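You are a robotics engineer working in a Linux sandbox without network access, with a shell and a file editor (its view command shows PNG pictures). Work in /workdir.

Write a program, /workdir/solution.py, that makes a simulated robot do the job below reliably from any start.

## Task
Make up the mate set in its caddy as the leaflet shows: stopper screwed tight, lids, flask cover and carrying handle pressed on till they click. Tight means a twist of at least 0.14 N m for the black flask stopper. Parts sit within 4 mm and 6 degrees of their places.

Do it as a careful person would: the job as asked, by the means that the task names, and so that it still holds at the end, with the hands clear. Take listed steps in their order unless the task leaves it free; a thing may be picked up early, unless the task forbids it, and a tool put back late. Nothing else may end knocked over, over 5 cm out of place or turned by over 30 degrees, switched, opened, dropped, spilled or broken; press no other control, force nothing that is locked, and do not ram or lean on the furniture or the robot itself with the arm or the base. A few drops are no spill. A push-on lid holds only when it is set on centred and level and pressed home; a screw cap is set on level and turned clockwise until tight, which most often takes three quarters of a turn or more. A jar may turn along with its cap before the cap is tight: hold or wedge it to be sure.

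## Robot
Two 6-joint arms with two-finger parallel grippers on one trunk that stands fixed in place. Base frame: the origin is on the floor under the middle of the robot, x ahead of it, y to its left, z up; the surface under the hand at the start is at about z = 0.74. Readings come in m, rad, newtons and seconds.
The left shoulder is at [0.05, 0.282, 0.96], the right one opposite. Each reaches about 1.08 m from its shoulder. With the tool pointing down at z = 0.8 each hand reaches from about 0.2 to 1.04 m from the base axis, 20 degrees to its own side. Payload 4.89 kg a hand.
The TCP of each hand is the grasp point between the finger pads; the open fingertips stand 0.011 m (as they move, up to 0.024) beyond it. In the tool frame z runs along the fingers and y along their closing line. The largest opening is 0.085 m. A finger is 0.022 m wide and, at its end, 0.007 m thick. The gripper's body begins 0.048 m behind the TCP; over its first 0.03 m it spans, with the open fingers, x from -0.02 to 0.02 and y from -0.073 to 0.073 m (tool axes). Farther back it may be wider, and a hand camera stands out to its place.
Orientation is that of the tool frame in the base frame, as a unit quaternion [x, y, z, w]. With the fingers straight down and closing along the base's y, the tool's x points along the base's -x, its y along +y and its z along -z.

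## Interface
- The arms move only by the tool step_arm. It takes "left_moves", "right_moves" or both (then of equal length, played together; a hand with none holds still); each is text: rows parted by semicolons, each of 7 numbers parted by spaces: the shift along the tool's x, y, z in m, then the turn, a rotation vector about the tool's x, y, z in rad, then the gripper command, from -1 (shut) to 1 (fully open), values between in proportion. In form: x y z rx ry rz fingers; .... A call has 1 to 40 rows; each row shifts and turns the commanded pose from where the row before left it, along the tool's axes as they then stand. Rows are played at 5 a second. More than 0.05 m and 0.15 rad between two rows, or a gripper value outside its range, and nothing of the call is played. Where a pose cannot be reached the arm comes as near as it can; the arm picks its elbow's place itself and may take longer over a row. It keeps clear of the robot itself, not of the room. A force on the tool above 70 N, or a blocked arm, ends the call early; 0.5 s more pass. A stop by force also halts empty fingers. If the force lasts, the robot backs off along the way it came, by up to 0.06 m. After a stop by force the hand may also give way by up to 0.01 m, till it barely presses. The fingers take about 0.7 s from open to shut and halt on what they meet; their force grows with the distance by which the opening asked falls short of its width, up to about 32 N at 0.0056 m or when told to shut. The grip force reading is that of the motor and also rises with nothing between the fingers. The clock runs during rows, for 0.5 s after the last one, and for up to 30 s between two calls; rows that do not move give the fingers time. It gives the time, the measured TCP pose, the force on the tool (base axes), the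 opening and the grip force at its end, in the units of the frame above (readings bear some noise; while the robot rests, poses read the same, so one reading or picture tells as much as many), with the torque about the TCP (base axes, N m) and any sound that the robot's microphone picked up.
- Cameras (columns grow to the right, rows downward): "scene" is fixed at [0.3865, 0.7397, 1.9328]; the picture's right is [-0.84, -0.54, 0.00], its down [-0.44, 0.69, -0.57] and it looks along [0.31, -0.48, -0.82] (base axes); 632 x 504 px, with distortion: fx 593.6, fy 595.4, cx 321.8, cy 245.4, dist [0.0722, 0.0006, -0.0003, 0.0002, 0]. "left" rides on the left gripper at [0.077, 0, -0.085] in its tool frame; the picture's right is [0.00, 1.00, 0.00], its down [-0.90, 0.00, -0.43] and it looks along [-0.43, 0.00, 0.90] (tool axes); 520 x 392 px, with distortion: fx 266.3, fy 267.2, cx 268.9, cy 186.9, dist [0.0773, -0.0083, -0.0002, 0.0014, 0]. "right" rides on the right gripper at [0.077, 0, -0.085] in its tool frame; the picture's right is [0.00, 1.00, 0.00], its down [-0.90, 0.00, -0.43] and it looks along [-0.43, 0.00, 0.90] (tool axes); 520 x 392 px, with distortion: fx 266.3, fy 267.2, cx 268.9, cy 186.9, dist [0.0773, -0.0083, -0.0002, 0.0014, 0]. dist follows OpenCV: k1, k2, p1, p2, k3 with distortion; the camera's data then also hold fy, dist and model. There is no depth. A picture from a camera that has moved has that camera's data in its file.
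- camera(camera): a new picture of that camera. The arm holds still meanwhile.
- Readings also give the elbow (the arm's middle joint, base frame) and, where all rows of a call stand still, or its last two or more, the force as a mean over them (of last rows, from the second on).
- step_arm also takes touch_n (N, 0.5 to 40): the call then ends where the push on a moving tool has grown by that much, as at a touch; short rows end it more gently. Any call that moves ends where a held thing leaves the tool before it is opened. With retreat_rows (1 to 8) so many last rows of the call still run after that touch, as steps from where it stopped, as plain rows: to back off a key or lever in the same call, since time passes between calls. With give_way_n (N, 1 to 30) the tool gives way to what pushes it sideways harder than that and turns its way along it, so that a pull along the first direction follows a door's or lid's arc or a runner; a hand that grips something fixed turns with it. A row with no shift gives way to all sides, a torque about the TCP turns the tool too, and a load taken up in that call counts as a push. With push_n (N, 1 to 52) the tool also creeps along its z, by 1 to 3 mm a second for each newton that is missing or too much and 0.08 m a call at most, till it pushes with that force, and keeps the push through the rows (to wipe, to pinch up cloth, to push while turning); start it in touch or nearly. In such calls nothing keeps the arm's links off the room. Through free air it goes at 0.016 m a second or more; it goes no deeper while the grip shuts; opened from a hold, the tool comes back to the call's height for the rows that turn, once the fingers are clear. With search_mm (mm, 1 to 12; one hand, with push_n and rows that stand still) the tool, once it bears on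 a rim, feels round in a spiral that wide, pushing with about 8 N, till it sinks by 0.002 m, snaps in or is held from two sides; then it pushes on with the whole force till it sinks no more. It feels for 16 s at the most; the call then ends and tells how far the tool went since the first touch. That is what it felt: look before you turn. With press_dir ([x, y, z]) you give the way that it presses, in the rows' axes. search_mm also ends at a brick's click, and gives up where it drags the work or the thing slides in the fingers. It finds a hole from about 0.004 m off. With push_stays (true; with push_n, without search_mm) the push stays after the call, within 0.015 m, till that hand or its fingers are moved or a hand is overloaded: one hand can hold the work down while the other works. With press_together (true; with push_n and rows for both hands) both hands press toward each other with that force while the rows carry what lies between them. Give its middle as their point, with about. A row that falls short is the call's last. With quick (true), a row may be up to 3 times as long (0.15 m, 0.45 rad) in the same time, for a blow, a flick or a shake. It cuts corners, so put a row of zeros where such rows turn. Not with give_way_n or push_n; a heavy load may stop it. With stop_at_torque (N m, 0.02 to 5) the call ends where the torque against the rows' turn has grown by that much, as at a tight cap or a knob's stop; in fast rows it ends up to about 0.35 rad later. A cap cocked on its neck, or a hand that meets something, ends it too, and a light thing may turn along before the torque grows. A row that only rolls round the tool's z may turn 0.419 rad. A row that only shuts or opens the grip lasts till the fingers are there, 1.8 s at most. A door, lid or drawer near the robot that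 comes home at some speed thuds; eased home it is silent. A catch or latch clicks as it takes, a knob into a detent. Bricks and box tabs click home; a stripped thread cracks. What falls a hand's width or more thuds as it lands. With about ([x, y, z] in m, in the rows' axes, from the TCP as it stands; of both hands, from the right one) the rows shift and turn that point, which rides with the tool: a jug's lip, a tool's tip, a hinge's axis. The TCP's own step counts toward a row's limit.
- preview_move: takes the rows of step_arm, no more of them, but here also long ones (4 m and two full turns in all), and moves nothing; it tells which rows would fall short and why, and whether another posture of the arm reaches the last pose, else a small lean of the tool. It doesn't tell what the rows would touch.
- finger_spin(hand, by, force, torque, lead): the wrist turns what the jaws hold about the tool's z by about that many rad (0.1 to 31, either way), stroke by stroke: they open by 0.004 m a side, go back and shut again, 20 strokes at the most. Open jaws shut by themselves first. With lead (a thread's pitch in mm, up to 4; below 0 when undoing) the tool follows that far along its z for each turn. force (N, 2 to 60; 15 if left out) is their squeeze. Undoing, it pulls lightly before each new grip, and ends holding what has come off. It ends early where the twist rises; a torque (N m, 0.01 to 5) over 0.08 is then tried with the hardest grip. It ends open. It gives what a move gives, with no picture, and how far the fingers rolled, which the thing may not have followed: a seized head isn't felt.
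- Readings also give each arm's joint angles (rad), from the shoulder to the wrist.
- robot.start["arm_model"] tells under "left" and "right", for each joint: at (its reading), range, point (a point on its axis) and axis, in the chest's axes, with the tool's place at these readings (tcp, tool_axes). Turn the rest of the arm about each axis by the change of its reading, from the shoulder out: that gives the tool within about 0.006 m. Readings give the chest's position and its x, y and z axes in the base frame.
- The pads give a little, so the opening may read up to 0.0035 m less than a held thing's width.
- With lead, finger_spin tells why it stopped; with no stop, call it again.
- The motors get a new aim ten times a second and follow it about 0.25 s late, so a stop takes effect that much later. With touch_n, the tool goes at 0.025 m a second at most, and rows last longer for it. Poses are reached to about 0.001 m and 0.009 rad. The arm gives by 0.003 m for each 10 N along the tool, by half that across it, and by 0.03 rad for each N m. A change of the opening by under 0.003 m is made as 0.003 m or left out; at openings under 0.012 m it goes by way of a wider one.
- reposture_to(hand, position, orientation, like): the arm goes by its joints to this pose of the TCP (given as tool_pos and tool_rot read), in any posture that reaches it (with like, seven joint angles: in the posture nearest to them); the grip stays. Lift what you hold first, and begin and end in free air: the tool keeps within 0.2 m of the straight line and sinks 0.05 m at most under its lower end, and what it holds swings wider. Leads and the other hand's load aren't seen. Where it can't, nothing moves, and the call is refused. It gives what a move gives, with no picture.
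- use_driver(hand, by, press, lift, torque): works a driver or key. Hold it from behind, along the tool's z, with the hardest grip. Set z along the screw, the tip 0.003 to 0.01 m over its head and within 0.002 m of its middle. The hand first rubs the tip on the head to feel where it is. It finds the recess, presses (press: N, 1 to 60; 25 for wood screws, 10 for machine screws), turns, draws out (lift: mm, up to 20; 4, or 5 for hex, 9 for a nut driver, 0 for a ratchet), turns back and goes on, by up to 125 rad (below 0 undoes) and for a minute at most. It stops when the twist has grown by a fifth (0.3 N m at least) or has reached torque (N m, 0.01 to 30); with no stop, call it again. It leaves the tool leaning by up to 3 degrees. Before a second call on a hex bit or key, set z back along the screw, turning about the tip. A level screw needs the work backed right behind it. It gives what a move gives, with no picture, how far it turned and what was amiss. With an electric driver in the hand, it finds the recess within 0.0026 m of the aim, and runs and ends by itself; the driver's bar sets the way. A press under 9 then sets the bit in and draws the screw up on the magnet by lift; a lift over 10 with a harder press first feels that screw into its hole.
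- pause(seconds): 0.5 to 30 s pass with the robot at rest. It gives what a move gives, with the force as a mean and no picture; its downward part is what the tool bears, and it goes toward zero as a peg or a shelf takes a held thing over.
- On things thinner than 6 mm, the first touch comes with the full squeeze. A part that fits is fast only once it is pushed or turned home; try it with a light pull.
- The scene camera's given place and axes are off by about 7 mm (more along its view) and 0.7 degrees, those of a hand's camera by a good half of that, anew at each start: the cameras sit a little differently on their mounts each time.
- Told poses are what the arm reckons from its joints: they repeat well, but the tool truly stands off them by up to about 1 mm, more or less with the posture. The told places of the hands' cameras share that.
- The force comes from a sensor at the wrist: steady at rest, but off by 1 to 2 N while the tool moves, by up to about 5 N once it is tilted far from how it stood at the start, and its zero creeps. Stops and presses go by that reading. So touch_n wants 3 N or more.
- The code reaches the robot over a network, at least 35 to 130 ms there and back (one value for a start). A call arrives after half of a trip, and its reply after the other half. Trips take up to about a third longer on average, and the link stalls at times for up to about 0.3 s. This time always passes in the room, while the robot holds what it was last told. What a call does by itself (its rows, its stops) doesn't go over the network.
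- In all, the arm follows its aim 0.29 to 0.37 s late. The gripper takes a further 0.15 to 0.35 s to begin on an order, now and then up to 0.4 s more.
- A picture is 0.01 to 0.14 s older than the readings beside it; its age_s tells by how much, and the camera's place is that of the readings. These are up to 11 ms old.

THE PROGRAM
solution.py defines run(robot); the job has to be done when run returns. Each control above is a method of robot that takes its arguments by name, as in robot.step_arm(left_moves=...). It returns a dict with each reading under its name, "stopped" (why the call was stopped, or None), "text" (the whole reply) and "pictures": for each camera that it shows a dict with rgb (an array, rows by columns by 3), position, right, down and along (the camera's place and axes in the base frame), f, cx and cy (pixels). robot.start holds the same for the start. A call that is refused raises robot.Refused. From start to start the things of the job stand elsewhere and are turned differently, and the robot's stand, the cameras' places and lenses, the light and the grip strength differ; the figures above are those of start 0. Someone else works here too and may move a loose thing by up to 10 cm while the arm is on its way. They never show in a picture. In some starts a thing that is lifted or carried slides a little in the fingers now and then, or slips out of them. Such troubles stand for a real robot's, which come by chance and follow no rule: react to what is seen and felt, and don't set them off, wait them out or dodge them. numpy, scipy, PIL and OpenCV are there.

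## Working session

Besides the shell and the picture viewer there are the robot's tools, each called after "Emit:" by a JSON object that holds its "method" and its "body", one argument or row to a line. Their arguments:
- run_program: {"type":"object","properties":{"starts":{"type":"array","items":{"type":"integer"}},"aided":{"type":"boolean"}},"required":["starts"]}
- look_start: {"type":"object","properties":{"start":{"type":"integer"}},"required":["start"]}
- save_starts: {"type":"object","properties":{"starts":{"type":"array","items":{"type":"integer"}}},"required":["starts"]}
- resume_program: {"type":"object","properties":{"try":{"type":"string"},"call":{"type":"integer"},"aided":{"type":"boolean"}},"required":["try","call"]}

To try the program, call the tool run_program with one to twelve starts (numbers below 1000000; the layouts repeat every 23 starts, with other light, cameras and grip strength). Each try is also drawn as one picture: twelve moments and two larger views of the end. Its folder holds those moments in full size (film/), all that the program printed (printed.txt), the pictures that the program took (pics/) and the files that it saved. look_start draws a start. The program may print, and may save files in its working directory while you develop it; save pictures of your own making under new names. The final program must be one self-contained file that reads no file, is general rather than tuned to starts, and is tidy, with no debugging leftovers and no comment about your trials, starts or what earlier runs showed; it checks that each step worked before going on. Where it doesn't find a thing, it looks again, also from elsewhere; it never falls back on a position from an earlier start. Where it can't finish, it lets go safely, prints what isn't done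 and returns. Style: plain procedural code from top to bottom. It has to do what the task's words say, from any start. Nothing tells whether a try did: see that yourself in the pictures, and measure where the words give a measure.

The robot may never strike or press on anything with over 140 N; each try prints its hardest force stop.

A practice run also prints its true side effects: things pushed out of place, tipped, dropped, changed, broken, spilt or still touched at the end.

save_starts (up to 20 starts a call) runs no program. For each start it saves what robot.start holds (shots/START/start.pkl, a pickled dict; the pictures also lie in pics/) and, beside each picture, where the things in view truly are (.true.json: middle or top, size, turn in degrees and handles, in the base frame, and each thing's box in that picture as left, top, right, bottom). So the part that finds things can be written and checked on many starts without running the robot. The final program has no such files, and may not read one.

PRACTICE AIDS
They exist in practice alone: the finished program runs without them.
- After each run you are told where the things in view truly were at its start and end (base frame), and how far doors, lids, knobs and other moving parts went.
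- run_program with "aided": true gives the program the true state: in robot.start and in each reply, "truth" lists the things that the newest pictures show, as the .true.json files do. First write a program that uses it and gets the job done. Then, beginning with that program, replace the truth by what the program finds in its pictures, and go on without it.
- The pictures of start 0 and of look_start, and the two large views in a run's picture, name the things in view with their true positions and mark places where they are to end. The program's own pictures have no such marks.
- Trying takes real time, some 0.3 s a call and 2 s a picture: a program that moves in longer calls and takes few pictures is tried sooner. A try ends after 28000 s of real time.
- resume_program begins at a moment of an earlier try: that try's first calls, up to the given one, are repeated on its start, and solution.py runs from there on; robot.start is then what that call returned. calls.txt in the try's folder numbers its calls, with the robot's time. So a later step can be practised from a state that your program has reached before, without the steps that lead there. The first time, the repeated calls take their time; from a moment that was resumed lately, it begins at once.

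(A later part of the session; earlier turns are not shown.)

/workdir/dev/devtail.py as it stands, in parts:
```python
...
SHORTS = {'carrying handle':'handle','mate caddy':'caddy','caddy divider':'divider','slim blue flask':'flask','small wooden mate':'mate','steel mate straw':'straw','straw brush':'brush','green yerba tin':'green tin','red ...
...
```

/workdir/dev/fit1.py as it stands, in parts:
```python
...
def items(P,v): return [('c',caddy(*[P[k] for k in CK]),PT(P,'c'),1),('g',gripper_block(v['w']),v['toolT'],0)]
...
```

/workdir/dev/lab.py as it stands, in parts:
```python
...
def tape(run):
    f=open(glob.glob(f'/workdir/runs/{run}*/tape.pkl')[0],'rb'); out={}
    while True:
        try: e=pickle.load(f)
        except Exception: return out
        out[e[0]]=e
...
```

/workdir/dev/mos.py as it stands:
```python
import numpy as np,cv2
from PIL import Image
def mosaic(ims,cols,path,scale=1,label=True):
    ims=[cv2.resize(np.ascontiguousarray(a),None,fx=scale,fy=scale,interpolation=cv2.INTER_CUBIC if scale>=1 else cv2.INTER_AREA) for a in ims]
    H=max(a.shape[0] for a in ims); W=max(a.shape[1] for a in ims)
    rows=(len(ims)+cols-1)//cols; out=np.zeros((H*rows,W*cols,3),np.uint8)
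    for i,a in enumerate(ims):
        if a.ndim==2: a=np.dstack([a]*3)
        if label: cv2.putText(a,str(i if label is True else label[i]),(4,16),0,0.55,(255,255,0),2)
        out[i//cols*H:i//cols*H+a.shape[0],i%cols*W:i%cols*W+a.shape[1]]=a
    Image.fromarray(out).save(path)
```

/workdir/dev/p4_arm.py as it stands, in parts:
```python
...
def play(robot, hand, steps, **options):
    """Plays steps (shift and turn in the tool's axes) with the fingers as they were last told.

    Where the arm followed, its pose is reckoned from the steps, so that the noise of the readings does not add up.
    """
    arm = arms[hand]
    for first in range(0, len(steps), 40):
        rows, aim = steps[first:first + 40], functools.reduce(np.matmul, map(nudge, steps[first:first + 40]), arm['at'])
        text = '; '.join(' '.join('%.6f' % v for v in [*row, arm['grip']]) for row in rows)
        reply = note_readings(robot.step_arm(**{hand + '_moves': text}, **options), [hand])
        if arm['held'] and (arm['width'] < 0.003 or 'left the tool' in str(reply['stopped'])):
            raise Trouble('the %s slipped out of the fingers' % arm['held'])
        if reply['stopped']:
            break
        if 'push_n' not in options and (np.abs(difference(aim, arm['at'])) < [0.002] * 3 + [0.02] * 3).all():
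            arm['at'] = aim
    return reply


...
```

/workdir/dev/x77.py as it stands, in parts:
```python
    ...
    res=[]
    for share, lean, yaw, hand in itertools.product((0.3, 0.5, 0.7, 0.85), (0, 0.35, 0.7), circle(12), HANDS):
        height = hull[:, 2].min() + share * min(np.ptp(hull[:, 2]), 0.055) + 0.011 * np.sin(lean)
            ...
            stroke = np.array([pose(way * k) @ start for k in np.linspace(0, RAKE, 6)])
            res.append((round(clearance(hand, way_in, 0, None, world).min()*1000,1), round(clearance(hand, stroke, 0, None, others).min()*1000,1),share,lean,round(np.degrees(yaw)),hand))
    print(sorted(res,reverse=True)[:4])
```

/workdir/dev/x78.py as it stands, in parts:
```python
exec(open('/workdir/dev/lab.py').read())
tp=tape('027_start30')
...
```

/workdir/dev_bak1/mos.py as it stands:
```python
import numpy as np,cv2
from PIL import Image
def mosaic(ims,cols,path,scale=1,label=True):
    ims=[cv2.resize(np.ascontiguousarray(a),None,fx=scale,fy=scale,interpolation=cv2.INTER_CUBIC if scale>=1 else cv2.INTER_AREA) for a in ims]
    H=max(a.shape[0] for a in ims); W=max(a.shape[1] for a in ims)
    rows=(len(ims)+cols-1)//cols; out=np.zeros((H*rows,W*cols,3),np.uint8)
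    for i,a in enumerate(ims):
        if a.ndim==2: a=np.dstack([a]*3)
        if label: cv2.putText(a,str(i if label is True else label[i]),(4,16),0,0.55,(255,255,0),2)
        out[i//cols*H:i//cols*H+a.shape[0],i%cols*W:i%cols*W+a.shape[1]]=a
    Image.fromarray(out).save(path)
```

Emit:
{"method": "run_program", "body": {
  "starts": [108,109,110,111,112,113,114,99],
  "aided": true
}}

```text
start 108: the program ran to its end; ended at 5570 s after 1783 calls; force stops 0; side effects: none; picture: runs/028_start108/film.png
truly, at the start (base frame, m): mate caddy middle [0.822, -0.066, 0.768], turned -4.0 degrees; caddy divider middle [0.83, 0.18, 0.784], turned 0.0 degrees; caddy divider middle [0.875, 0.18, 0.784], turned 0.0 degrees; caddy divider middle [0.92, 0.18, 0.784], turned 0.0 degrees; slim blue flask middle [0.854, 0.27, 0.822], turned 21.0 degrees; small wooden mate middle [0.735, 0.137, 0.791], turned -104.0 degrees; steel mate straw middle [0.93, 0.275, 0.826], turned -90.0 degrees; straw brush middle [0.93, 0.335, 0.813], turned -90.0 degrees; green yerba tin middle [0.892, -0.348, 0.789], turned 87.0 degrees; white pourer middle [0.852, -0.252, 0.764], turned -161.0 degrees; red sugar tin middle [1.01, -0.27, 0.784], turned -169.0 degrees; white pourer middle [0.825, -0.39, 0.764], turned -90.0 degrees; black flask stopper middle [0.761, 0.321, 0.765], turned -15.0 degrees; steel flask cover middle [0.671, 0.347, 0.769], turned -45.0 degrees; green tin lid middle [0.729, -0.314, 0.769], turned -78.0 degrees; red tin lid middle [0.74, -0.39, 0.769], turned 180.0 degrees
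truly, at the end (base frame, m): mate caddy middle [0.731, -0.074, 0.768], turned 73.0 degrees; caddy divider middle [0.83, 0.188, 0.784], turned 0.0 degrees; caddy divider middle [0.72, -0.07, 0.781], turned -107.0 degrees; caddy divider middle [0.921, 0.18, 0.784], turned 1.0 degrees; slim blue flask middle [0.691, -0.167, 0.819], turned -17.0 degrees; small wooden mate middle [0.751, 0.027, 0.788], turned 27.0 degrees; steel mate straw middle [0.748, -0.149, 0.821], turned -35.0 degrees; straw brush middle [0.788, -0.019, 0.808], turned -31.0 degrees; green yerba tin middle [0.712, -0.103, 0.786], turned 168.0 degrees; white pourer middle [0.712, -0.104, 0.83], turned -131.0 degrees; red sugar tin middle [1.407, -0.544, 0.768], turned 142.0 degrees; white pourer middle [0.825, -0.39, 0.764], turned -90.0 degrees; steel flask cover middle [0.691, -0.167, 0.894], turned -101.0 degrees; green tin lid middle [0.819, 0.295, 0.769], turned 17.0 degrees; red tin lid middle [0.74, -0.39, 0.769], turned 180.0 degrees; carrying handle middle [0.72, -0.07, 0.864], turned 73.0 degrees
The set is made up.
t 5570 cpu 1754 packed 10 troubles 29

start 109: the program ran to its end; ended at 2167 s after 928 calls; force stops 0; side effects: none; picture: runs/028_start109/film.png
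truly, at the start (base frame, m): mate caddy middle [0.795, 0.007, 0.768], turned 9.0 degrees; caddy divider middle [0.83, 0.226, 0.784], turned 0.0 degrees; caddy divider middle [0.875, 0.226, 0.784], turned 0.0 degrees; caddy divider middle [0.92, 0.226, 0.784], turned 0.0 degrees; slim blue flask middle [0.846, 0.409, 0.822], turned -168.0 degrees; small wooden mate middle [0.745, 0.185, 0.791], turned -77.0 degrees; steel mate straw middle [0.93, 0.321, 0.826], turned -90.0 degrees; straw brush middle [0.93, 0.381, 0.813], turned -90.0 degrees; green yerba tin middle [0.891, -0.208, 0.789], turned -122.0 degrees; white pourer middle [1.01, -0.198, 0.758], turned 75.0 degrees; red sugar tin middle [1.021, -0.33, 0.783], turned -17.0 degrees; white pourer middle [0.825, -0.34, 0.764], turned -90.0 degrees; black flask stopper middle [0.794, 0.313, 0.765], turned 5.0 degrees; steel flask cover middle [0.675, 0.443, 0.766], turned -18.0 degrees; green tin lid middle [0.703, -0.233, 0.769], turned -84.0 degrees; red tin lid middle [0.657, -0.338, 0.766], turned -101.0 degrees
truly, at the end (base frame, m): mate caddy middle [0.731, -0.019, 0.768], turned -99.0 degrees; caddy divider middle [0.752, 0.046, 0.781], turned -99.0 degrees; caddy divider middle [0.741, -0.021, 0.781], turned -99.0 degrees; caddy divider middle [0.731, -0.089, 0.781], turned -99.0 degrees; slim blue flask middle [0.756, 0.081, 0.819], turned 172.0 degrees; small wooden mate middle [0.726, -0.122, 0.788], turned -170.0 degrees; steel mate straw middle [0.701, 0.054, 0.821], turned -69.0 degrees; straw brush middle [0.681, -0.081, 0.808], turned -88.0 degrees; green yerba tin middle [0.746, 0.015, 0.786], turned -45.0 degrees; red sugar tin middle [0.736, -0.055, 0.786], turned -140.0 degrees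; steel flask cover middle [0.756, 0.081, 0.894], turned 12.0 degrees; green tin lid middle [0.746, 0.015, 0.831], turned -54.0 degrees; red tin lid middle [0.736, -0.055, 0.831], turned -29.0 degrees; carrying handle middle [0.741, -0.021, 0.864], turned 81.0 degrees
The set is made up.
t 2167 cpu 172 packed 16 troubles 7

start 110: the program ran to its end; ended at 3920 s after 1422 calls; force stops 0; side effects: mate sugar lid on the floor; picture: runs/028_start110/film.png
truly, at the start (base frame, m): mate caddy middle [0.822, 0.06, 0.768], turned 161.0 degrees; caddy divider middle [0.821, 0.287, 0.784], turned -3.0 degrees; caddy divider middle [0.866, 0.284, 0.784], turned -3.0 degrees; caddy divider middle [0.911, 0.282, 0.784], turned -3.0 degrees; slim blue flask middle [0.793, 0.373, 0.822], turned 82.0 degrees; small wooden mate middle [0.736, 0.289, 0.791], turned -93.0 degrees; steel mate straw middle [0.926, 0.376, 0.826], turned -93.0 degrees; straw brush middle [0.93, 0.436, 0.813], turned -93.0 degrees; green yerba tin middle [0.853, -0.162, 0.789], turned 156.0 degrees; white pourer middle [1.005, -0.122, 0.753], turned 12.0 degrees; red sugar tin middle [1.018, -0.274, 0.783], turned -64.0 degrees; white pourer middle [0.82, -0.313, 0.764], turned 52.0 degrees; black flask stopper middle [0.877, 0.365, 0.765], turned -65.0 degrees; steel flask cover middle [0.756, 0.472, 0.771], turned 70.0 degrees; green tin lid middle [0.663, -0.181, 0.768], turned 92.0 degrees; red tin lid middle [0.675, -0.311, 0.769], turned 96.0 degrees
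truly, at the end (base frame, m): mate caddy middle [0.753, 0.028, 0.768], turned 90.0 degrees; caddy divider middle [0.742, -0.04, 0.781], turned -90.0 degrees; caddy divider middle [0.743, 0.028, 0.781], turned -90.0 degrees; caddy divider middle [0.742, 0.096, 0.781], turned -90.0 degrees; slim blue flask middle [0.744, -0.076, 0.819], turned 73.0 degrees; small wooden mate middle [0.742, 0.131, 0.788], turned -164.0 degrees; steel mate straw middle [0.793, -0.04, 0.821], turned -79.0 degrees; straw brush middle [0.793, 0.097, 0.808], turned -112.0 degrees; green yerba tin middle [0.743, -0.006, 0.786], turned -117.0 degrees; red sugar tin middle [0.743, 0.062, 0.786], turned 13.0 degrees; white pourer middle [0.743, 0.063, 0.83], turned -156.0 degrees; steel flask cover middle [0.744, -0.076, 0.894], turned 29.0 degrees; green tin lid middle [0.743, -0.006, 0.831], turned 57.0 degrees; red tin lid middle [0.623, -0.246, 0.018], turned 53.0 degrees; carrying handle middle [0.742, 0.028, 0.864], turned -90.0 degrees
The set is made up.
t 3920 cpu 1037 packed 15 troubles 18

start 111: the program ran to its end; ended at 2710 s after 1096 calls; force stops 0; side effects: none; picture: runs/028_start111/film.png
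truly, at the start (base frame, m): mate caddy middle [0.846, 0.021, 0.768], turned -170.0 degrees; caddy divider middle [0.832, 0.174, 0.784], turned 2.0 degrees; caddy divider middle [0.877, 0.176, 0.784], turned 2.0 degrees; caddy divider middle [0.922, 0.177, 0.784], turned 2.0 degrees; slim blue flask middle [0.815, 0.341, 0.822], turned -40.0 degrees; small wooden mate middle [0.729, 0.166, 0.791], turned 173.0 degrees; steel mate straw middle [0.929, 0.273, 0.826], turned -88.0 degrees; straw brush middle [0.927, 0.333, 0.813], turned -88.0 degrees; green yerba tin middle [0.861, -0.305, 0.789], turned 175.0 degrees; white pourer middle [1.002, -0.379, 0.761], turned 70.0 degrees; red sugar tin middle [0.832, -0.414, 0.789], turned -93.0 degrees; white pourer middle [1.001, -0.275, 0.761], turned -107.0 degrees; black flask stopper middle [0.651, 0.252, 0.754], turned -74.0 degrees; steel flask cover middle [0.726, 0.336, 0.771], turned -76.0 degrees; green tin lid middle [0.709, -0.253, 0.769], turned 18.0 degrees; red tin lid middle [0.738, -0.356, 0.769], turned -38.0 degrees
truly, at the end (base frame, m): mate caddy middle [0.729, -0.046, 0.768], turned -107.0 degrees; caddy divider middle [0.76, 0.016, 0.781], turned -107.0 degrees; caddy divider middle [0.739, -0.05, 0.781], turned -108.0 degrees; caddy divider middle [0.718, -0.114, 0.781], turned 73.0 degrees; slim blue flask middle [0.771, 0.048, 0.819], turned -53.0 degrees; small wooden mate middle [0.709, -0.147, 0.788], turned 92.0 degrees; steel mate straw middle [0.712, 0.03, 0.821], turned -90.0 degrees; straw brush middle [0.671, -0.1, 0.808], turned -107.0 degrees; green yerba tin middle [0.749, -0.017, 0.786], turned -112.0 degrees; red sugar tin middle [0.729, -0.081, 0.786], turned 37.0 degrees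; steel flask cover middle [0.771, 0.048, 0.894], turned -90.0 degrees; green tin lid middle [0.749, -0.017, 0.831], turned 20.0 degrees; red tin lid middle [0.729, -0.081, 0.831], turned 1.0 degrees; carrying handle middle [0.739, -0.05, 0.864], turned 73.0 degrees
The set is made up.
t 2710 cpu 280 packed 16 troubles 11

start 112: the program ran to its end; ended at 3013 s after 1161 calls; force stops 0; side effects: none; picture: runs/028_start112/film.png
truly, at the start (base frame, m): mate caddy middle [0.809, 0.123, 0.768], turned -157.0 degrees; caddy divider middle [0.83, 0.33, 0.784], turned 0.0 degrees; caddy divider middle [0.875, 0.33, 0.784], turned 0.0 degrees; caddy divider middle [0.92, 0.33, 0.784], turned 0.0 degrees; slim blue flask middle [1.067, 0.362, 0.767], turned 93.0 degrees; small wooden mate middle [0.745, 0.327, 0.791], turned -90.0 degrees; steel mate straw middle [0.93, 0.425, 0.826], turned -90.0 degrees; straw brush middle [0.93, 0.485, 0.814], turned -90.0 degrees; green yerba tin middle [0.91, -0.145, 0.789], turned -90.0 degrees; white pourer middle [0.913, -0.24, 0.764], turned 113.0 degrees; red sugar tin middle [1.011, -0.161, 0.784], turned -56.0 degrees; white pourer middle [0.815, -0.258, 0.764], turned 101.0 degrees; black flask stopper middle [0.99, 0.52, 0.754], turned -82.0 degrees; steel flask cover middle [0.722, 0.505, 0.771], turned -128.0 degrees; green tin lid middle [0.659, -0.099, 0.764], turned 64.0 degrees; red tin lid middle [0.726, -0.198, 0.769], turned 134.0 degrees
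truly, at the end (base frame, m): mate caddy middle [0.722, 0.077, 0.768], turned -73.0 degrees; caddy divider middle [0.712, 0.145, 0.781], turned -73.0 degrees; caddy divider middle [0.733, 0.081, 0.781], turned -73.0 degrees; caddy divider middle [0.752, 0.015, 0.781], turned -73.0 degrees; slim blue flask middle [0.701, 0.178, 0.819], turned 138.0 degrees; small wooden mate middle [0.763, -0.016, 0.788], turned 113.0 degrees; steel mate straw middle [0.664, 0.13, 0.821], turned -59.0 degrees; straw brush middle [0.704, 0.0, 0.808], turned -72.0 degrees; green yerba tin middle [0.721, 0.113, 0.786], turned 2.0 degrees; red sugar tin middle [0.742, 0.047, 0.786], turned -133.0 degrees; steel flask cover middle [0.701, 0.178, 0.894], turned -160.0 degrees; green tin lid middle [0.721, 0.113, 0.831], turned 89.0 degrees; red tin lid middle [0.742, 0.047, 0.831], turned 123.0 degrees; carrying handle middle [0.732, 0.081, 0.864], turned 107.0 degrees
The set is made up.
t 3013 cpu 304 packed 16 troubles 11

start 113: the program ran to its end; ended at 3882 s after 1400 calls; force stops 0; side effects: mate stopper on the floor; picture: runs/028_start113/film.png
truly, at the start (base frame, m): mate caddy middle [0.82, 0.075, 0.768], turned 35.0 degrees; caddy divider middle [0.83, 0.28, 0.784], turned 0.0 degrees; caddy divider middle [0.875, 0.28, 0.784], turned 0.0 degrees; caddy divider middle [0.92, 0.28, 0.784], turned 0.0 degrees; slim blue flask middle [0.821, 0.568, 0.767], turned -178.0 degrees; small wooden mate middle [0.745, 0.277, 0.791], turned -90.0 degrees; steel mate straw middle [0.93, 0.375, 0.826], turned -90.0 degrees; straw brush middle [0.93, 0.435, 0.814], turned -90.0 degrees; green yerba tin middle [0.91, -0.195, 0.789], turned -90.0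 degrees; white pourer middle [0.816, -0.137, 0.76], turned 64.0 degrees; red sugar tin middle [1.012, -0.208, 0.784], turned -76.0 degrees; white pourer middle [0.918, -0.288, 0.764], turned -166.0 degrees; black flask stopper middle [0.643, 0.412, 0.76], turned 86.0 degrees; steel flask cover middle [0.934, 0.499, 0.767], turned 1.0 degrees; green tin lid middle [0.681, -0.145, 0.765], turned 136.0 degrees; red tin lid middle [0.723, -0.278, 0.769], turned 153.0 degrees
truly, at the end (base frame, m): mate caddy middle [0.752, 0.052, 0.768], turned 98.0 degrees; caddy divider middle [0.751, -0.017, 0.781], turned -82.0 degrees; caddy divider middle [0.742, 0.05, 0.781], turned 98.0 degrees; caddy divider middle [0.732, 0.118, 0.781], turned -82.0 degrees; slim blue flask middle [0.754, -0.048, 0.819], turned 102.0 degrees; small wooden mate middle [0.726, 0.153, 0.788], turned -159.0 degrees; steel mate straw middle [0.8, -0.009, 0.821], turned -69.0 degrees; straw brush middle [0.781, 0.126, 0.808], turned -51.0 degrees; green yerba tin middle [0.746, 0.017, 0.786], turned -8.0 degrees; red sugar tin middle [0.737, 0.084, 0.786], turned 64.0 degrees; black flask stopper middle [0.006, 0.26, 0.02], turned 107.0 degrees; steel flask cover middle [0.754, -0.048, 0.894], turned -74.0 degrees; green tin lid middle [0.746, 0.017, 0.831], turned -32.0 degrees; red tin lid middle [0.737, 0.084, 0.831], turned -131.0 degrees; carrying handle middle [0.742, 0.051, 0.864], turned -82.0 degrees
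The set is made up.
t 3882 cpu 793 packed 15 troubles 16

start 114: the program ran to its end; ended at 4029 s after 1260 calls; force stops 0; side effects: mate flask on the floor; picture: runs/028_start114/film.png
truly, at the start (base frame, m): mate caddy middle [0.751, 0.135, 0.768], turned -93.0 degrees; caddy divider middle [0.833, 0.378, 0.784], turned 1.0 degrees; caddy divider middle [0.878, 0.379, 0.784], turned 1.0 degrees; caddy divider middle [0.923, 0.379, 0.784], turned 1.0 degrees; slim blue flask middle [0.72, 0.666, 0.767], turned -175.0 degrees; small wooden mate middle [0.721, 0.397, 0.791], turned 90.0 degrees; steel mate straw middle [0.932, 0.474, 0.826], turned -89.0 degrees; straw brush middle [0.931, 0.534, 0.814], turned -89.0 degrees; green yerba tin middle [0.91, -0.095, 0.789], turned -90.0 degrees; white pourer middle [0.777, -0.222, 0.764], turned 93.0 degrees; red sugar tin middle [0.986, -0.128, 0.789], turned 85.0 degrees; white pourer middle [0.995, -0.05, 0.759], turned -101.0 degrees; black flask stopper middle [0.873, 0.616, 0.76], turned 179.0 degrees; steel flask cover middle [0.688, 0.568, 0.768], turned 109.0 degrees; green tin lid middle [0.689, -0.099, 0.769], turned 73.0 degrees; red tin lid middle [0.661, -0.207, 0.767], turned 97.0 degrees
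truly, at the end (base frame, m): mate caddy middle [0.69, 0.12, 0.768], turned 90.0 degrees; caddy divider middle [0.817, 0.232, 0.773], turned -37.0 degrees; caddy divider middle [0.679, 0.12, 0.781], turned -90.0 degrees; caddy divider middle [0.923, 0.379, 0.784], turned 1.0 degrees; slim blue flask middle [0.814, 1.502, 0.028], turned -34.0 degrees; small wooden mate middle [0.68, 0.222, 0.788], turned 71.0 degrees; steel mate straw middle [0.73, 0.051, 0.821], turned -133.0 degrees; straw brush middle [0.73, 0.188, 0.808], turned -98.0 degrees; green yerba tin middle [0.679, 0.087, 0.786], turned -162.0 degrees; white pourer middle [0.989, -0.031, 0.759], turned -75.0 degrees; black flask stopper middle [0.873, 0.616, 0.76], turned 179.0 degrees; steel flask cover middle [0.687, 0.567, 0.768], turned 108.0 degrees; green tin lid middle [0.679, 0.087, 0.831], turned 134.0 degrees; red tin lid middle [0.661, -0.207, 0.767], turned 97.0 degrees; carrying handle middle [0.679, 0.12, 0.864], turned 90.0 degrees
The set is made up.
t 4029 cpu 1766 packed 8 troubles 26

start 99: the program ran to its end; ended at 3245 s after 1194 calls; force stops 0; side effects: mate sugar lid on the floor; picture: runs/028_start99/film.png
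truly, at the start (base frame, m): mate caddy middle [0.845, 0.097, 0.768], turned 27.0 degrees; caddy divider middle [0.873, 0.33, 0.784], turned -3.0 degrees; caddy divider middle [0.918, 0.328, 0.784], turned -3.0 degrees; caddy divider middle [0.963, 0.325, 0.784], turned -3.0 degrees; slim blue flask middle [0.875, 0.444, 0.822], turned -179.0 degrees; small wooden mate middle [0.762, 0.316, 0.791], turned 166.0 degrees; steel mate straw middle [0.979, 0.419, 0.826], turned -93.0 degrees; straw brush middle [0.982, 0.479, 0.813], turned -93.0 degrees; green yerba tin middle [1.017, -0.022, 0.769], turned 9.0 degrees; white pourer middle [0.911, -0.16, 0.764], turned -180.0 degrees; red sugar tin middle [1.005, -0.228, 0.789], turned -109.0 degrees; white pourer middle [0.844, -0.236, 0.764], turned 139.0 degrees; black flask stopper middle [0.743, 0.408, 0.766], turned -13.0 degrees; steel flask cover middle [0.882, 0.549, 0.767], turned 134.0 degrees; green tin lid middle [0.727, -0.084, 0.764], turned 33.0 degrees; red tin lid middle [0.711, -0.251, 0.767], turned 135.0 degrees
truly, at the end (base frame, m): mate caddy middle [0.792, 0.135, 0.768], turned 108.0 degrees; caddy divider middle [0.803, 0.068, 0.781], turned -72.0 degrees; caddy divider middle [0.782, 0.132, 0.781], turned -72.0 degrees; caddy divider middle [0.762, 0.197, 0.781], turned -72.0 degrees; slim blue flask middle [0.812, 0.036, 0.819], turned 154.0 degrees; small wooden mate middle [0.751, 0.229, 0.788], turned 95.0 degrees; steel mate straw middle [0.851, 0.082, 0.821], turned -170.0 degrees; straw brush middle [0.809, 0.212, 0.808], turned 106.0 degrees; green yerba tin middle [1.059, -0.017, 0.769], turned 8.0 degrees; white pourer middle [0.911, -0.161, 0.764], turned 180.0 degrees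; red sugar tin middle [0.773, 0.164, 0.786], turned -14.0 degrees; white pourer middle [0.773, 0.164, 0.83], turned -5.0 degrees; steel flask cover middle [0.812, 0.036, 0.894], turned 27.0 degrees; green tin lid middle [0.727, -0.084, 0.764], turned 33.0 degrees; red tin lid middle [0.951, -0.696, 0.018], turned -3.0 degrees; carrying handle middle [0.782, 0.132, 0.864], turned 108.0 degrees
The set is made up.
t 3245 cpu 785 packed 12 troubles 18
```

```bash
cd /workdir/runs; for d in 028_*; do echo == $d; grep -E "^(DROP|TROUBLE|GIVEUP|rake|Traceback)" $d/log.txt | sed 's/TROUBLE //; s/slipped out of the fingers/SLIP/; s/ row [0-9]*//' | grep -v SLIP | cut -c1-90 | uniq -c | awk '{$1=($1>1?$1"x":""); printf "%s;", $0}'; echo; done
```

```text
== 028_start108
 DROP divider 1; rake divider 1 None None None; there is no way to grip the divider 1; rake divider 1 None None None; there is no way to grip the divider 1; rake divider 1 None None None; there is no way to grip the divider 1; rake divider 1 None None None; there is no way to grip the divider 1; GIVEUP divider 1 there is no way to grip the divider 1; rake divider 3 None None None; there is no way to grip the divider 3; rake divider 3 None None None; there is no way to grip the divider 3; rake divider 3 None None None; there is no way to grip the divider 3; rake divider 3 None None None; there is no way to grip the divider 3; rake divider 3 None None None; there is no way to grip the divider 3; GIVEUP divider 3 there is no way to grip the divider 3; DROP green tin; DROP red tin;3x the red tin is not where it should be; rake red tin None None None; the red tin is not where it should be; GIVEUP red tin the red tin is not where it should be; DROP mate; the fingers did not get hold of the mate; DROP flask; DROP stopper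; DROP pourer 1; DROP green lid; the green lid does not go in;2x the fingers did not get hold of the green lid; the green lid does not go in; GIVEUP green lid the green lid does not go in; DROP cover; DROP brush; DROP handle;
== 028_start109
 DROP divider 2; DROP divider 3; DROP flask; DROP stopper; DROP pourer 2; DROP handle;
== 028_start110
 DROP caddy; DROP divider 1; DROP divider 2; DROP divider 3; the fingers did not get hold of the divider 3; DROP mate; DROP flask; DROP stopper; DROP pourer 1; DROP pourer 2; DROP red lid; the red lid is not to be seen; rake red lid None None None; there is no way to grip the red lid;2x the red lid is not to be seen; GIVEUP red lid the red lid is not to be seen; DROP brush; DROP handle; the handle is not where it should be;
== 028_start111
 DROP divider 3; DROP green tin; DROP flask; DROP pourer 1; DROP pourer 2; DROP red lid; DROP green lid; DROP cover; DROP handle;
== 028_start112
 DROP divider 1; DROP divider 3; DROP green tin; DROP red tin; DROP mate; DROP pourer 1; DROP red lid; DROP green lid; DROP cover; DROP brush; DROP handle;
== 028_start113
 DROP divider 1; DROP divider 2; DROP red tin; DROP stopper;4x the stopper is not to be seen; GIVEUP stopper the stopper is not to be seen; DROP pourer 1; DROP red lid; the red lid does not go in; DROP cover; DROP straw; DROP brush; rake brush [-1. 0. 0.] left [[ 644.2 0. -764.8]; DROP handle;
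== 028_start114
 DROP divider 1; rake divider 1 None None None; there is no way to grip the divider 1; rake divider 1 None None None; there is no way to grip the divider 1; rake divider 1 None None None; there is no way to grip the divider 1; rake divider 1 None None None; there is no way to grip the divider 1; GIVEUP divider 1 there is no way to grip the divider 1; rake divider 3 None None None; there is no way to grip the divider 3; rake divider 3 None None None; there is no way to grip the divider 3; rake divider 3 None None None; there is no way to grip the divider 3; rake divider 3 None None None; there is no way to grip the divider 3; rake divider 3 None None None; there is no way to grip the divider 3; GIVEUP divider 3 there is no way to grip the divider 3; DROP red tin;4x the red tin is not to be seen; GIVEUP red tin the red tin is not to be seen; the mate is not where it should be; DROP mate; DROP flask;4x the flask is not to be seen; GIVEUP flask the flask is not to be seen; DROP green lid; DROP straw; DROP brush; DROP handle;
== 028_start99
 DROP divider 1; the fingers did not get hold of the divider 1; the green tin is not to be seen; rake green tin None None None; there is no way to grip the green tin; rake green tin None None None; there is no way to grip the green tin; rake green tin None None None; there is no way to grip the green tin; rake green tin None None None; there is no way to grip the green tin; GIVEUP green tin there is no way to grip the green tin; DROP mate; DROP flask; DROP stopper; DROP pourer 2; DROP red lid;2x the red lid is not to be seen; rake red lid None None None; there is no way to grip the red lid; rake red lid None None None; there is no way to grip the red lid; GIVEUP red lid there is no way to grip the red lid; DROP handle; the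 fingers did not get hold of the handle;
```

```bash
cd /workdir/runs; F='pic |mount|^  (left|right) board|^  (leaflet|handle|straw|brush|flask|mate|green|red|stopper|pourer|cover|caddy|packed|near (green|red|left|right|straw|brush|flask|mate|handle|stopper|pourer|cover))'; for r in 108 114; do awk '/==== divider 1/{f=1} f' 028_start$r/log.txt | grep -vE "$F" | cut -c1-150 | head -26; echo ...;  awk '/==== divider 2/{f=1} f' 028_start$r/log.txt | grep -vE "$F" | cut -c1-150 | grep -E "====|plan|TRUTH|rest|TROUBLE|  divider" | head -9; done
```

```text
==== divider 1 call 45 t 136
plan divider 1 left pitch 0 lean 0/0 roll 98/15 open 30/30 room 12.0/12.0 to [ 701.2 -135.8  748.4]
  near divider 1 [0.1 0.6 0. ] [-0.  -0.  -0.4] n61 e76 w72 c77
#50 t148 step l {'touch_n': 6} F [ 0.8 -0.7  0.8] M [ 9. 12.  2.] w29.5 
  near divider 1 [-0.2  0.3  0. ] [ 0.  -0.   0.2] n151 e79 w69 c74
width 6.1 6.0
grip off [ 0.3 -0.  -0.   5.7  0.1  1.7]
  load0 divider 1 [ 0. -0. -0.] [ 0.  0. -0.] n49 e82 w69 c80
     held est-true [ 1.2 -0.   0. ] T0/0
DROP divider 1 row 0
#55 t154 step l {} F [ 1.1 -0.2  0.6] M [ 2. 19.  1.] w18.0 
TROUBLE the divider 1 slipped out of the fingers
  near caddy [-1.6  0.2  0.1] [ 0.  0. -0.] n1358 e69 w68 c81
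  near divider 2 [0.1 0.2 0.1] [ 0.  -0.  -0.5] n209 e64 w56 c95
  near divider 3 [-0.2  0.1 -0.1] [ 0.  -0.  -0.2] n202 e76 w65 c93
  divider 1 [921.  179.3 783.7] y-0 T0 n206 e77 w67 c93 est-true [ 1.  -0.7 -0.3] T0/0
  divider 2 [876.3 179.6 783.7] y-1 T0 n209 e64 w56 c95 est-true [ 1.3 -0.4 -0.3] T0/0
  divider 3 [920.8 179.3 783.6] y-0 T0 n202 e76 w65 c93 est-true [ 0.8 -0.7 -0.4] T0/0
==== divider 1 call 83 t 228
  inspect divider 1 [0. 0. 0.] [0. 0. 0.] n172 e77 w70 c90
     rest divider 1 [921.1 179.3 783.7] est-true [ 1.1 -0.7 -0.3] T0/0
rake divider 1 None None None
TROUBLE there is no way to grip the divider 1
  near caddy [ 1.  -0.4  0.5] [-0.  0. -0.] n1716 e71 w69 c88
  near divider 1 [ 0.2 -0.2 -0.1] [ 0.  -0.   0.2] n191 e76 w72 c81
  near divider 2 [-0.1 -0.4 -0. ] [-0.  -0.   0.6] n181 e69 w63 c93
...
==== divider 2 call 227 t 732
plan divider 2 left pitch 0 lean 0/0 roll 97/10 open 30/30 room 12.0/12.0 to [719.6 -70.7 748.1]
  TRUTH caddy divider [-0.1 -0.1 41. ] T 0 ftz [0.748, 0.814] est-true [1.2 0.2 0.3]
==== divider 3 call 248 t 780
TROUBLE there is no way to grip the divider 3
  divider 1 [920.9 179.4 783.9] y0 T0 n208 e73 w63 c95 est-true [ 0.9 -0.6 -0.1] T0/0
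  divider 2 [719.5 -70.5 781.1] y73 T0 n188 e71 w53 c79 est-true [-0.5  0.5  0.1] T0/0
  divider 3 [920.9 179.3 783.9] y0 T0 n208 e73 w63 c95 est-true [ 0.9 -0.7 -0.1] T0/0
==== divider 3 call 275 t 882
==== divider 1 call 45 t 137
plan divider 1 left pitch 0 lean 0/0 roll -6/-70 open 85/85 room 8.2/5.2 to [679.3  51.9 748. ]
  near divider 1 [ 1.2 -0.5 -0.1] [-0.  -0.   0.2] n71 e70 w62 c91
#50 t155 step l {'touch_n': 6} F [-0.1 -0.7  0.3] M [10.  0.  1.] w85.3 
  near divider 1 [ 0.3 -0.  -0.4] [-0.  -0.   0.1] n150 e70 w59 c95
width 68.9 68.6
grip off [ 0.1 -0.4 -0.9  1.  -1.5  5.8]
  load0 divider 1 [-0.4 -0.1  0.3] [ 0.  -0.3  0. ] n77 e68 w58 c93
     held est-true [ 0.6  0.3 -0.6] T0/0
DROP divider 1 row 8
#55 t162 step l {} F [0. 0. 0.] M [-1.  1.  0.] w80.8 
TROUBLE the divider 1 slipped out of the fingers
  near caddy [-1.2  0.4 -0.2] [ 0.   0.  -0.1] n1340 e67 w66 c67
  near divider 2 [ 0.2  0.1 -0. ] [-0.   0.   0.1] n222 e56 w51 c91
  near divider 3 [ 0.3  0.2 -0.1] [-0.  -0.   0.1] n237 e70 w68 c95
  divider 1 [922.3 380.3 783.7] y1 T0 n238 e70 w68 c95 est-true [-0.7  1.3 -0.3] T0/0
  divider 2 [877.4 379.5 783.7] y0 T0 n222 e56 w51 c91 est-true [-0.6  0.5 -0.3] T0/0
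  divider 3 [922.2 380.3 783.6] y1 T0 n237 e70 w68 c95 est-true [-0.8  1.3 -0.4] T0/0
==== divider 1 call 83 t 234
  inspect divider 1 [0. 0. 0.] [0. 0. 0.] n176 e63 w59 c76
     rest divider 1 [922.9 380.1 783.7] est-true [-0.1  1.1 -0.3] T0/0
rake divider 1 None None None
TROUBLE there is no way to grip the divider 1
  near caddy [-0.2 -0.4 -0.3] [0.  0.  0.2] n1188 e72 w71 c92
  near divider 1 [-0.8 -0.2  0.1] [-0.   0.   0.8] n241 e61 w51 c91
  near divider 2 [ 0.1 -0.7 -0. ] [-0.   0.   0.3] n238 e50 w48 c91
...
==== divider 2 call 227 t 744
plan divider 2 left pitch 0 lean 0/0 roll -6/-75 open 85/85 room 8.2/6.0 to [678.3 120.2 747.7]
  TRUTH caddy divider [ 0.   0.5 41. ] T 0 ftz [0.748, 0.814] est-true [ 0.5  0.4 -0.3]
==== divider 3 call 248 t 792
TROUBLE there is no way to grip the divider 3
  divider 1 [922.1 380.1 783.4] y1 T0 n242 e64 w60 c95 est-true [-0.9  1.1 -0.6] T0/0
  divider 2 [678.2 121.1 780.8] y90 T0 n221 e65 w60 c80 est-true [-0.8  1.1 -0.2] T0/0
  divider 3 [922.1 380.1 783.4] y1 T0 n242 e64 w60 c95 est-true [-0.9  1.1 -0.6] T0/0
==== divider 3 call 275 t 892
```

```bash
cd /workdir/runs; grep -nE "green tin|DROP|TROUBLE|leant|thud" 028_start99/log.txt | cut -c1-170 | head -32; cd ../dev; cat > x80.py <<'E'
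# x80.py run truthname [from to]: prints the changes of a thing's true place
exec(open('/workdir/dev/lab.py').read())
tp=tape(sys.argv[1]); last=None; a,b=map(int,sys.argv[3:5]) if len(sys.argv)>3 else (0,1e9)
for k,e in tp.items():
    T=e[3].get('truth'); T=T['things'] if isinstance(T,dict) else T
    now=[(t['centre'],t['tilt']) for t in T or () if SHORTS.get(t['name'])==sys.argv[2]]
    if now and a<=k<=b and (last is None or len(now)!=len(last) or max(np.abs(np.subtract(x[0],y[0])).max() for x,y in zip(now,last))>0.003): print(k,e[1][:4],'t%.0f'%e[3].get('t',0),now); last=now
E
python x80.py 028_start99 "green tin"
```

```text
27:  green tin [1017.7  -22.5  767.4] y10 T90 n297 e61 w58 c96 est-true [ 0.7 -0.5 -1.6] T90/90
66:DROP divider 1 row 10
68:TROUBLE the divider 1 slipped out of the fingers
91:  near green tin [-0.   0.3 -0.2] [0.6 0.1 0.4] n305 e62 w60 c96
113:  green tin [1017.7  -22.2  767.3] y12 T89 n305 e62 w60 c96 est-true [ 0.7 -0.2 -1.7] T89/90
137:TROUBLE the fingers did not get hold of the divider 1
162:  near green tin [-0.4 -0.1 -0.3] [-0.4 -0.1 -0.5] n310 e61 w57 c96
184:  green tin [1017.3  -22.3  767.3] y8 T90 n310 e61 w57 c96 est-true [ 0.3 -0.3 -1.7] T90/90
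300:==== green tin call 225 t 590
304:TROUBLE the green tin is not to be seen
349:  green tin [1059.4  -17.1  767.6] y7 T90 n309 e60 w54 c96 est-true [ 0.4 -0.1 -1.4] T90/90
357:==== green tin call 261 t 686
361:  inspect green tin [0. 0. 0.] [0. 0. 0.] n291 e49 w40 c93
362:     rest green tin [1059.2  -17.1  767.6] est-true [ 0.2 -0.1 -1.4] T90/90
363:rake green tin None None None
364:TROUBLE there is no way to grip the green tin
389:  near green tin [ 0.1 -0.  -0.3] [-0.  -0.  -1.2] n290 e60 w56 c96
411:  green tin [1059.4  -17.1  767.3] y-64 T90 n290 e60 w56 c96 est-true [ 0.4 -0.1 -1.7] T90/90
419:==== green tin call 298 t 802
423:  inspect green tin [0. 0. 0.] [0. 0. 0.] n313 e51 w53 c93
424:     rest green tin [1059.4  -17.   767.6] est-true [ 0.4 -0.  -1.4] T90/90
425:rake green tin None None None
426:TROUBLE there is no way to grip the green tin
451:  near green tin [ 0.1  0.5 -0.3] [ 0.1 -0.  -0.7] n290 e60 w57 c96
473:  green tin [1059.5  -16.5  767.3] y86 T90 n290 e60 w57 c96 est-true [ 0.5  0.5 -1.7] T90/90
481:==== green tin call 335 t 915
485:  inspect green tin [0. 0. 0.] [0. 0. 0.] n299 e52 w54 c93
486:     rest green tin [1059.3  -17.1  767.6] est-true [ 0.3 -0.1 -1.4] T90/90
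487:rake green tin None None None
488:TROUBLE there is no way to grip the green tin
512:  near green tin [ 0.6  0.7 -0.2] [ 0.4  0.  -0.3] n299 e62 w57 c96
534:  green tin [1060.   -16.4  767.4] y96 T90 n299 e62 w57 c96 est-true [ 1.   0.6 -1.6] T90/90
0 star t0 [([1.017, -0.022, 0.769], 90)]
149 step t443 [([1.021, -0.022, 0.768], 90)]
150 step t444 [([1.051, -0.018, 0.769], 90)]
152 step t454 [([1.059, -0.017, 0.769], 90)]
```

```bash
cd /workdir/runs; sed -n 185,215p 028_start99/log.txt | cut -c1-170 | grep -v "^  \(red\|green\|pourer\|cover\|stopper\|flask\|mate\)"; sed -n 215,232p 028_start99/log.txt | cut -c1-170; sed -n 117,137p 028_start99/log.txt | cut -c1-170 | tail -14
```

```text
==== divider 1 call 133 t 374
#136 pic right
#138 pic right
#140 pic right
  inspect divider 1 [0. 0. 0.] [0. 0. 0.] n273 e60 w61 c90
     rest divider 1 [949.    1.7 743. ] est-true [ 0.  -0.3 -0. ] T90/90
plan divider 1 right pitch 70 lean 20/70 roll 149/4 open 76/85 room 1.7/3.3 to [ 775.  -185.   751.2]
#143 pic right
  near divider 1 [-0.4 -0.1  0.2] [-0.  -0.   0.1] n64 e66 w63 c93
#145 t438 step r {'touch_n': 6} F [-0.1  0.5  2.4] M [-15.   6.  -1.] w75.9 
#146 pic right
  near divider 1 [0.2 0.1 0.2] [ 0.  -0.2 -0. ] n127 e65 w62 c95
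#147 t440 step r {'touch_n': 4} F [-1.   0.4  3. ] M [-10.  -4.  -5.] w75.9 stop 5: touch
ground True 1.8
width 68.9 68.6
grip off [ 0.9  0.7  1.2  2.1 -5.7  7.3]
#151 pic right
  load0 divider 1 [ 0.7 -0.1  0.2] [ 0.1  0.1 -0.1] n58 e78 w70 c93
     held est-true [-0.6 -1.8 -0.4] T90/90
#154 pic right
  load0 divider 1 [ 0.7 -0.3  0.3] [ 0.1  0.1 -0.1] n59 e83 w50 c93
     held est-true [0.8 0.1 2. ] T0/179
#156 t459 step r {'touch_n': 5} F [1.4 1.8 5.7] M [ 17.  65. -19.] w68.9 stop 11: touch
down 2.0
down 2.0
#159 pic right
  near divider 1 [ 0.7 -0.5  0.7] [ 0.  -0.  -0.2] n67 e90 w50 c94
plan divider 1 right pitch 0 lean 0/0 roll 8/-83 open 85/85 room 8.2/5.2 to [802.6  66.7 747.9]
#162 pic right
  near divider 1 [-0.5 -0.1  0. ] [ 0.  0. -0.] n80 e74 w64 c91
#164 t473 step r {'touch_n': 6} F [0.4 0.5 1.1] M [-9.  3.  1.] w85.3 
#165 pic right
  near divider 1 [0.1 0.1 0.2] [0.  0.  0.1] n167 e73 w61 c94
width 68.9 68.6
grip off [ 0.3 -0.4 -0.  -0.4  0.9  1.6]
#168 pic right
  load1 divider 1 [-0.1 -0.1  1.7] [ 0.1 -0.1 -0. ] n77 e75 w66 c92
     held est-true [ 0.3 -1.1 -1.5] T0/180
#172 pic left
#174 pic left
#176 pic left
  load0 divider 1 [ 1.9  1.2 -0.2] [ 0.5 -0.2 -0.2] n225 e76 w69 c91
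#91 pic left
  inspect divider 1 [0. 0. 0.] [0. 0. 0.] n284 e71 w63 c81
     rest divider 1 [925.8  19.  743. ] est-true [ 0.8 -0.  -0. ] T90/90
plan divider 1 right pitch 120 lean 30/60 roll 151/2 open 85/76 room 1.6/2.7 to [ 775.  -245.   817.6]
#95 pic right
  near divider 1 [-1.3 -0.8  0.2] [ 0.  -0.1 -0.3] n67 e68 w64 c93
#97 t301 step r {'touch_n': 6} F [-0.4 -0.4  2.4] M [-5.  4.  0.] w85.3 
#98 pic right
  near divider 1 [0.  0.  0.4] [-0.  -0.4  0.2] n137 e68 w61 c95
#99 t302 step r {'touch_n': 4} F [0.2 0.2 2.2] M [-8. 11. -3.] w85.3 stop 4: touch
ground True -2.8
#101 t305 step r {} F [-2.2  0.5  3.9] M [-12.  -4. -13.] w0.0 stop 2: the held thing left the tool
width 0.0 68.6
TROUBLE the fingers did not get hold of the divider 1
```

```bash
cd /workdir/dev; ls ../runs/028_start99/giveup*; sed -i "s#S=pickle.load.*#S=pickle.load(open(sys.argv[1],'rb')); restore(S); name=sys.argv[2]#; s/(0.3, 0.5, 0.7, 0.85), (0, 0.35, 0.7), circle(12)/(0.3, 0.5, 0.7, 0.82, 0.9,0.95), (0, 0.35, 0.7,0.87,1.05,1.2), circle(24)/; s/round(clearance(hand, way_in, 0, None, world).min()\*1000,1), round(clearance(hand, stroke, 0, None, others).min()\*1000,1)/int(clearance(hand, way_in, 0, None, world).min()*1000), int(clearance(hand, stroke, 0, None, others).min()*1000)/" x77.py; python x77.py $(ls ../runs/028_start99/giveup* | sort -t_ -k3 -n | head -1) "green tin"
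```

```text
../runs/028_start99/giveup_377.pkl
../runs/028_start99/giveup_936.pkl
{'table': 0, 'right board': 44, 'leaflet': 7}
-5.417372525713384
[-0.5  0.9  0. ] [3. 3. 3. 3. 3. 3. 3.]
[(-31, -31, 0.95, 0.87, 15, 'right'), (-31, -31, 0.9, 0.87, 15, 'right'), (-34, -33, 0.82, 0.87, 15, 'right'), (-35, -31, 0.95, 1.05, 15, 'right')]
[-0.9  0.5  0. ] [3. 3. 3. 3. 3. 3. 3.]
[(-1000, -1000, 0.95, 1.2, 345, 'left'), (-1000, -1000, 0.95, 1.2, 330, 'left'), (-1000, -1000, 0.95, 1.2, 45, 'right'), (-1000, -1000, 0.95, 1.2, 30, 'right')]
[-1.  0.  0.] [3. 3. 3. 3. 3. 3. 3.]
[(-1000, -1000, 0.95, 1.2, 345, 'left'), (-1000, -1000, 0.95, 1.2, 330, 'left'), (-1000, -1000, 0.95, 1.2, 45, 'right'), (-1000, -1000, 0.95, 1.2, 30, 'right')]
[-0.9 -0.5  0. ] [3. 3. 3. 3. 3. 3. 3.]
[(-1000, -1000, 0.95, 1.2, 345, 'left'), (-1000, -1000, 0.95, 1.2, 330, 'left'), (-1000, -1000, 0.95, 1.2, 45, 'right'), (-1000, -1000, 0.95, 1.2, 30, 'right')]
[-0.5 -0.9  0. ] [ 3.   3.   3.   3.   3.  -2.3 -5.1]
[(-1000, -1000, 0.95, 1.2, 330, 'left'), (-1000, -1000, 0.95, 1.2, 45, 'right'), (-1000, -1000, 0.95, 1.2, 30, 'right'), (-1000, -1000, 0.95, 1.2, 15, 'right')]
```

```bash
cd /workdir/runs; F='pic |mount|^  (left|right) board|^  (leaflet|handle|straw|brush|flask|mate|green tin|red|stopper|pourer|cover|caddy|packed|divider|near (div|green tin|red|left|right|straw|brush|flask|mate|handle|stopper|pourer|cover))|MISSING|touch_n'; awk '/==== green lid/{f=1} /GIVEUP green lid/{exit} f' 028_start108/log.txt | grep -vE "$F" | cut -c1-130 | grep -v "^touch ([^0]\|^touch (0, [^0]" | head -90
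```

```text
==== green lid call 1173 t 3815
plan green lid right pitch 0 lean 0/0 roll 38/-24 open 81/81 room 8.1/3.5 to [ 710.1 -102.5  812.8]
  near green lid [ 0.4  0.1 -0. ] [-0. -0.  0.] n70 e59 w53 c94
  near green lid [-0.   0.1  0.2] [-0.  -0.   0.1] n145 e56 w51 c92
width 57.6 56.8
grip off [ 0.1  0.5  0.6 -1.4 -1.   4.8]
  load0 green lid [-0.2 -0.1 -0.2] [ 0.  -0.1  0. ] n73 e65 w59 c86
     held est-true [-0.7  0.3  0.1] T0/1
DROP green lid row 9
#1183 t3833 step r {} F [-0.4  0.6  1.6] M [-6. -9. -2.] w69.1 heard: thud
TROUBLE the green lid slipped out of the fingers
  near caddy [0.3 0.4 0.1] [-0.  0. -0.] n1097 e62 w61 c78
  green lid [ 805.2 -307.8  769.7] y-71 T0 n178 e41 w41 c94 est-true [ 1.2 -1.8  0.7] T0/180
==== green lid call 1212 t 3910
  inspect green lid [0. 0. 0.] [0. 0. 0.] n199 e55 w49 c75
     rest green lid [ 803.1 -305.7  769.7] est-true [-0.9  0.3  0.7] T0/180
plan green lid right pitch 5 lean 5/5 roll -2/-19 open 81/81 room 7.2/3.4 to [ 710.4 -102.   812.7]
  near green lid [ 0.1 -0.2  0.1] [-0.  0.  0.] n66 e66 w62 c79
  near green lid [ 0.  -0.   0.4] [-0. -0. -0.] n139 e62 w57 c75
width 57.6 56.8
grip off [-0.5 -0.2  1.  -0.4  0.9 -0.9]
  load0 green lid [-0.   0.  -0.3] [-0. -0. -0.] n73 e64 w58 c65
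     held est-true [-0.3 -0.   1.2] T0/180
  load0 green lid [-0.3 -1.6 -1. ] [ 0.5 -0.7  0. ] n151 e68 w77 c66
     held est-true [ 0.6 -0.2  0.7] T1/180
  near caddy [1.7 0.1 0.3] [-0.  -0.   0.1] n494 e75 w70 c76
     host green tin est-true [ 1.1 -1.3  0.6] T0/0
  load0 green lid [-0.1 -0.1  0.1] [-0.  0. -0.] n70 e35 w31 c46
touch (0, 0) 32.4 [-0.4 -0.4 32.4  2.4 -4.5  1.3]
TROUBLE the green lid does not go in
  near caddy [-0.4 -0.6  0.1] [-0.  0.  0.] n744 e73 w67 c84
==== green lid call 1284 t 4102
  load0 green lid [-0.  -0.1  0.1] [-0.  0. -0.] n69 e37 w31 c56
down 2.7
  near green lid [-0.2  1.7  0.1] [ 0. -0. -0.] n64 e60 w55 c82
  inspect green lid [0. 0. 0.] [0. 0. 0.] n378 e46 w44 c72
     rest green lid [ 849.  -153.7  758. ] est-true [-1.   0.3  0. ] T180/180
plan green lid right pitch 130 lean 50/43 roll -68/-153 open 71/81 room 7.0/9.1 to [ 848.8 -106.6  768.4]
  near green lid [ 0.3 -0.2  0. ] [-0. -0. -0.] n128 e49 w47 c65
  near green lid [0.1 0.3 0.3] [-0. -0. -0.] n259 e45 w42 c64
width 58.0 56.8
grip off [-0.2  0.9  0.2  1.8 -0.9  2.9]
  load0 green lid [ 0.3  0.1 -0.2] [-0.   0.1 -0. ] n128 e48 w43 c50
     held est-true [-0.2  0.3 -0.5] T180/180
  load0 green lid [0.3 0.  0. ] [-0.  0.  0.] n129 e32 w23 c50
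down 0.8
  far green lid [2.2 3.9 0.6] [ 0.2  0.3 -0.6] n128 e46 w47 c68
  inspect green lid [0. 0. 0.] [0. 0. 0.] n227 e62 w62 c95
     rest green lid [838.3 -92.6 768.4] est-true [-0.7 -0.6 -0.6] T90/90
plan green lid left pitch 75 lean 17/75 roll -15/33 open 81/81 room 9.1/7.5 to [835.  295.  750.9]
  near green lid [ 3.6 -0.9  0. ] [ 0.5  0.6 -0.1] n74 e72 w65 c92
  near green lid [-0.5 -0.   0.6] [ 0.6  0.7 -0.3] n153 e72 w67 c90
width 58.0 56.8
grip off [ 0.9  0.3  0.8 -2.4 -5.8 -2.7]
  load0 green lid [-0.1  0.   0. ] [-0.  -0.1  0. ] n68 e70 w64 c85
     held est-true [ 2.5 -0.7  0.4] T89/90
  load0 green lid [ 0.   0.1 -0.2] [-0. -0. -0.] n69 e63 w57 c91
     held est-true [ 0.8 -0.4 -1.1] T0/1
down -0.1
  near green lid [-0.1  0.2 -0.1] [-0. -0. -0.] n73 e70 w65 c92
  inspect green lid [0. 0. 0.] [0. 0. 0.] n201 e66 w61 c94
     rest green lid [835.3 295.2 768.9] est-true [ 1.3 -0.8 -0.1] T0/0
plan green lid left pitch 0 lean 0/0 roll -8/-51 open 81/81 room 7.9/3.4 to [ 711.8 -103.9  812.8]
  near green lid [-0.   0.3 -0. ] [ 0. -0. -0.] n67 e65 w60 c93
TROUBLE the fingers did not get hold of the green lid
  near caddy [-0.4  0.1  0.3] [-0.  -0.  -0.1] n1397 e67 w67 c84
  near green lid [ 0.1 -0.1 -0. ] [-0.  -0.  -0.1] n244 e64 w62 c95
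  green lid [835.4 295.4 768.8] y86 T0 n244 e64 w62 c95 est-true [ 1.4 -0.6 -0.2] T0/0
==== green lid call 1383 t 4392
  inspect green lid [0. 0. 0.] [0. 0. 0.] n197 e64 w60 c94
     rest green lid [835.3 295.4 768.9] est-true [ 1.3 -0.6 -0.1] T0/0
plan green lid left pitch 0 lean 0/0 roll -8/-51 open 81/81 room 7.9/3.4 to [ 711.4 -103.8  813. ]
  near green lid [ 0.3  0.2 -0.1] [ 0. -0. -0.] n69 e65 w60 c93
TROUBLE the fingers did not get hold of the green lid
  near caddy [-0.9  0.6  0.2] [-0.  0. -0.] n1089 e62 w61 c77
  near green lid [-0.7 -0.1 -0. ] [-0. -0. -0.] n219 e64 w61 c97
  green lid [834.9 295.5 768.8] y86 T0 n219 e64 w61 c97 est-true [ 0.9 -0.5 -0.2] T0/0
==== green lid call 1425 t 4515
  inspect green lid [0. 0. 0.] [0. 0. 0.] n197 e65 w61 c94
     rest green lid [835.2 295.5 768.8] est-true [ 1.2 -0.5 -0.2] T0/0
plan green lid left pitch 0 lean 0/0 roll 7/-51 open 81/81 room 8.0/3.4 to [ 710.5 -103.2  812.9]
  near green lid [ 0.1  0.1 -0.1] [ 0. -0. -0.] n71 e67 w64 c93
  near green lid [0.1 0.1 0.1] [ 0.  -0.   0.1] n142 e62 w58 c94
width 56.5 56.8
grip off [0.3 0.1 0.  2.4 3.5 4.5]
  load0 green lid [ 0.  0. -0.] [-0.  -0.1 -0. ] n71 e68 w61 c88
     held est-true [ 1.1  0.5 -0.2] T0/0
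  load0 green lid [-0. -0. -0.] [ 0.  -0.1  0. ] n71 e73 w71 c53
     held est-true [ 1.2 -0.6 -0.4] T0/0
  near caddy [ 1.7 -0.5  0.2] [0. 0. 0.] n182 e80 w77 c77
```

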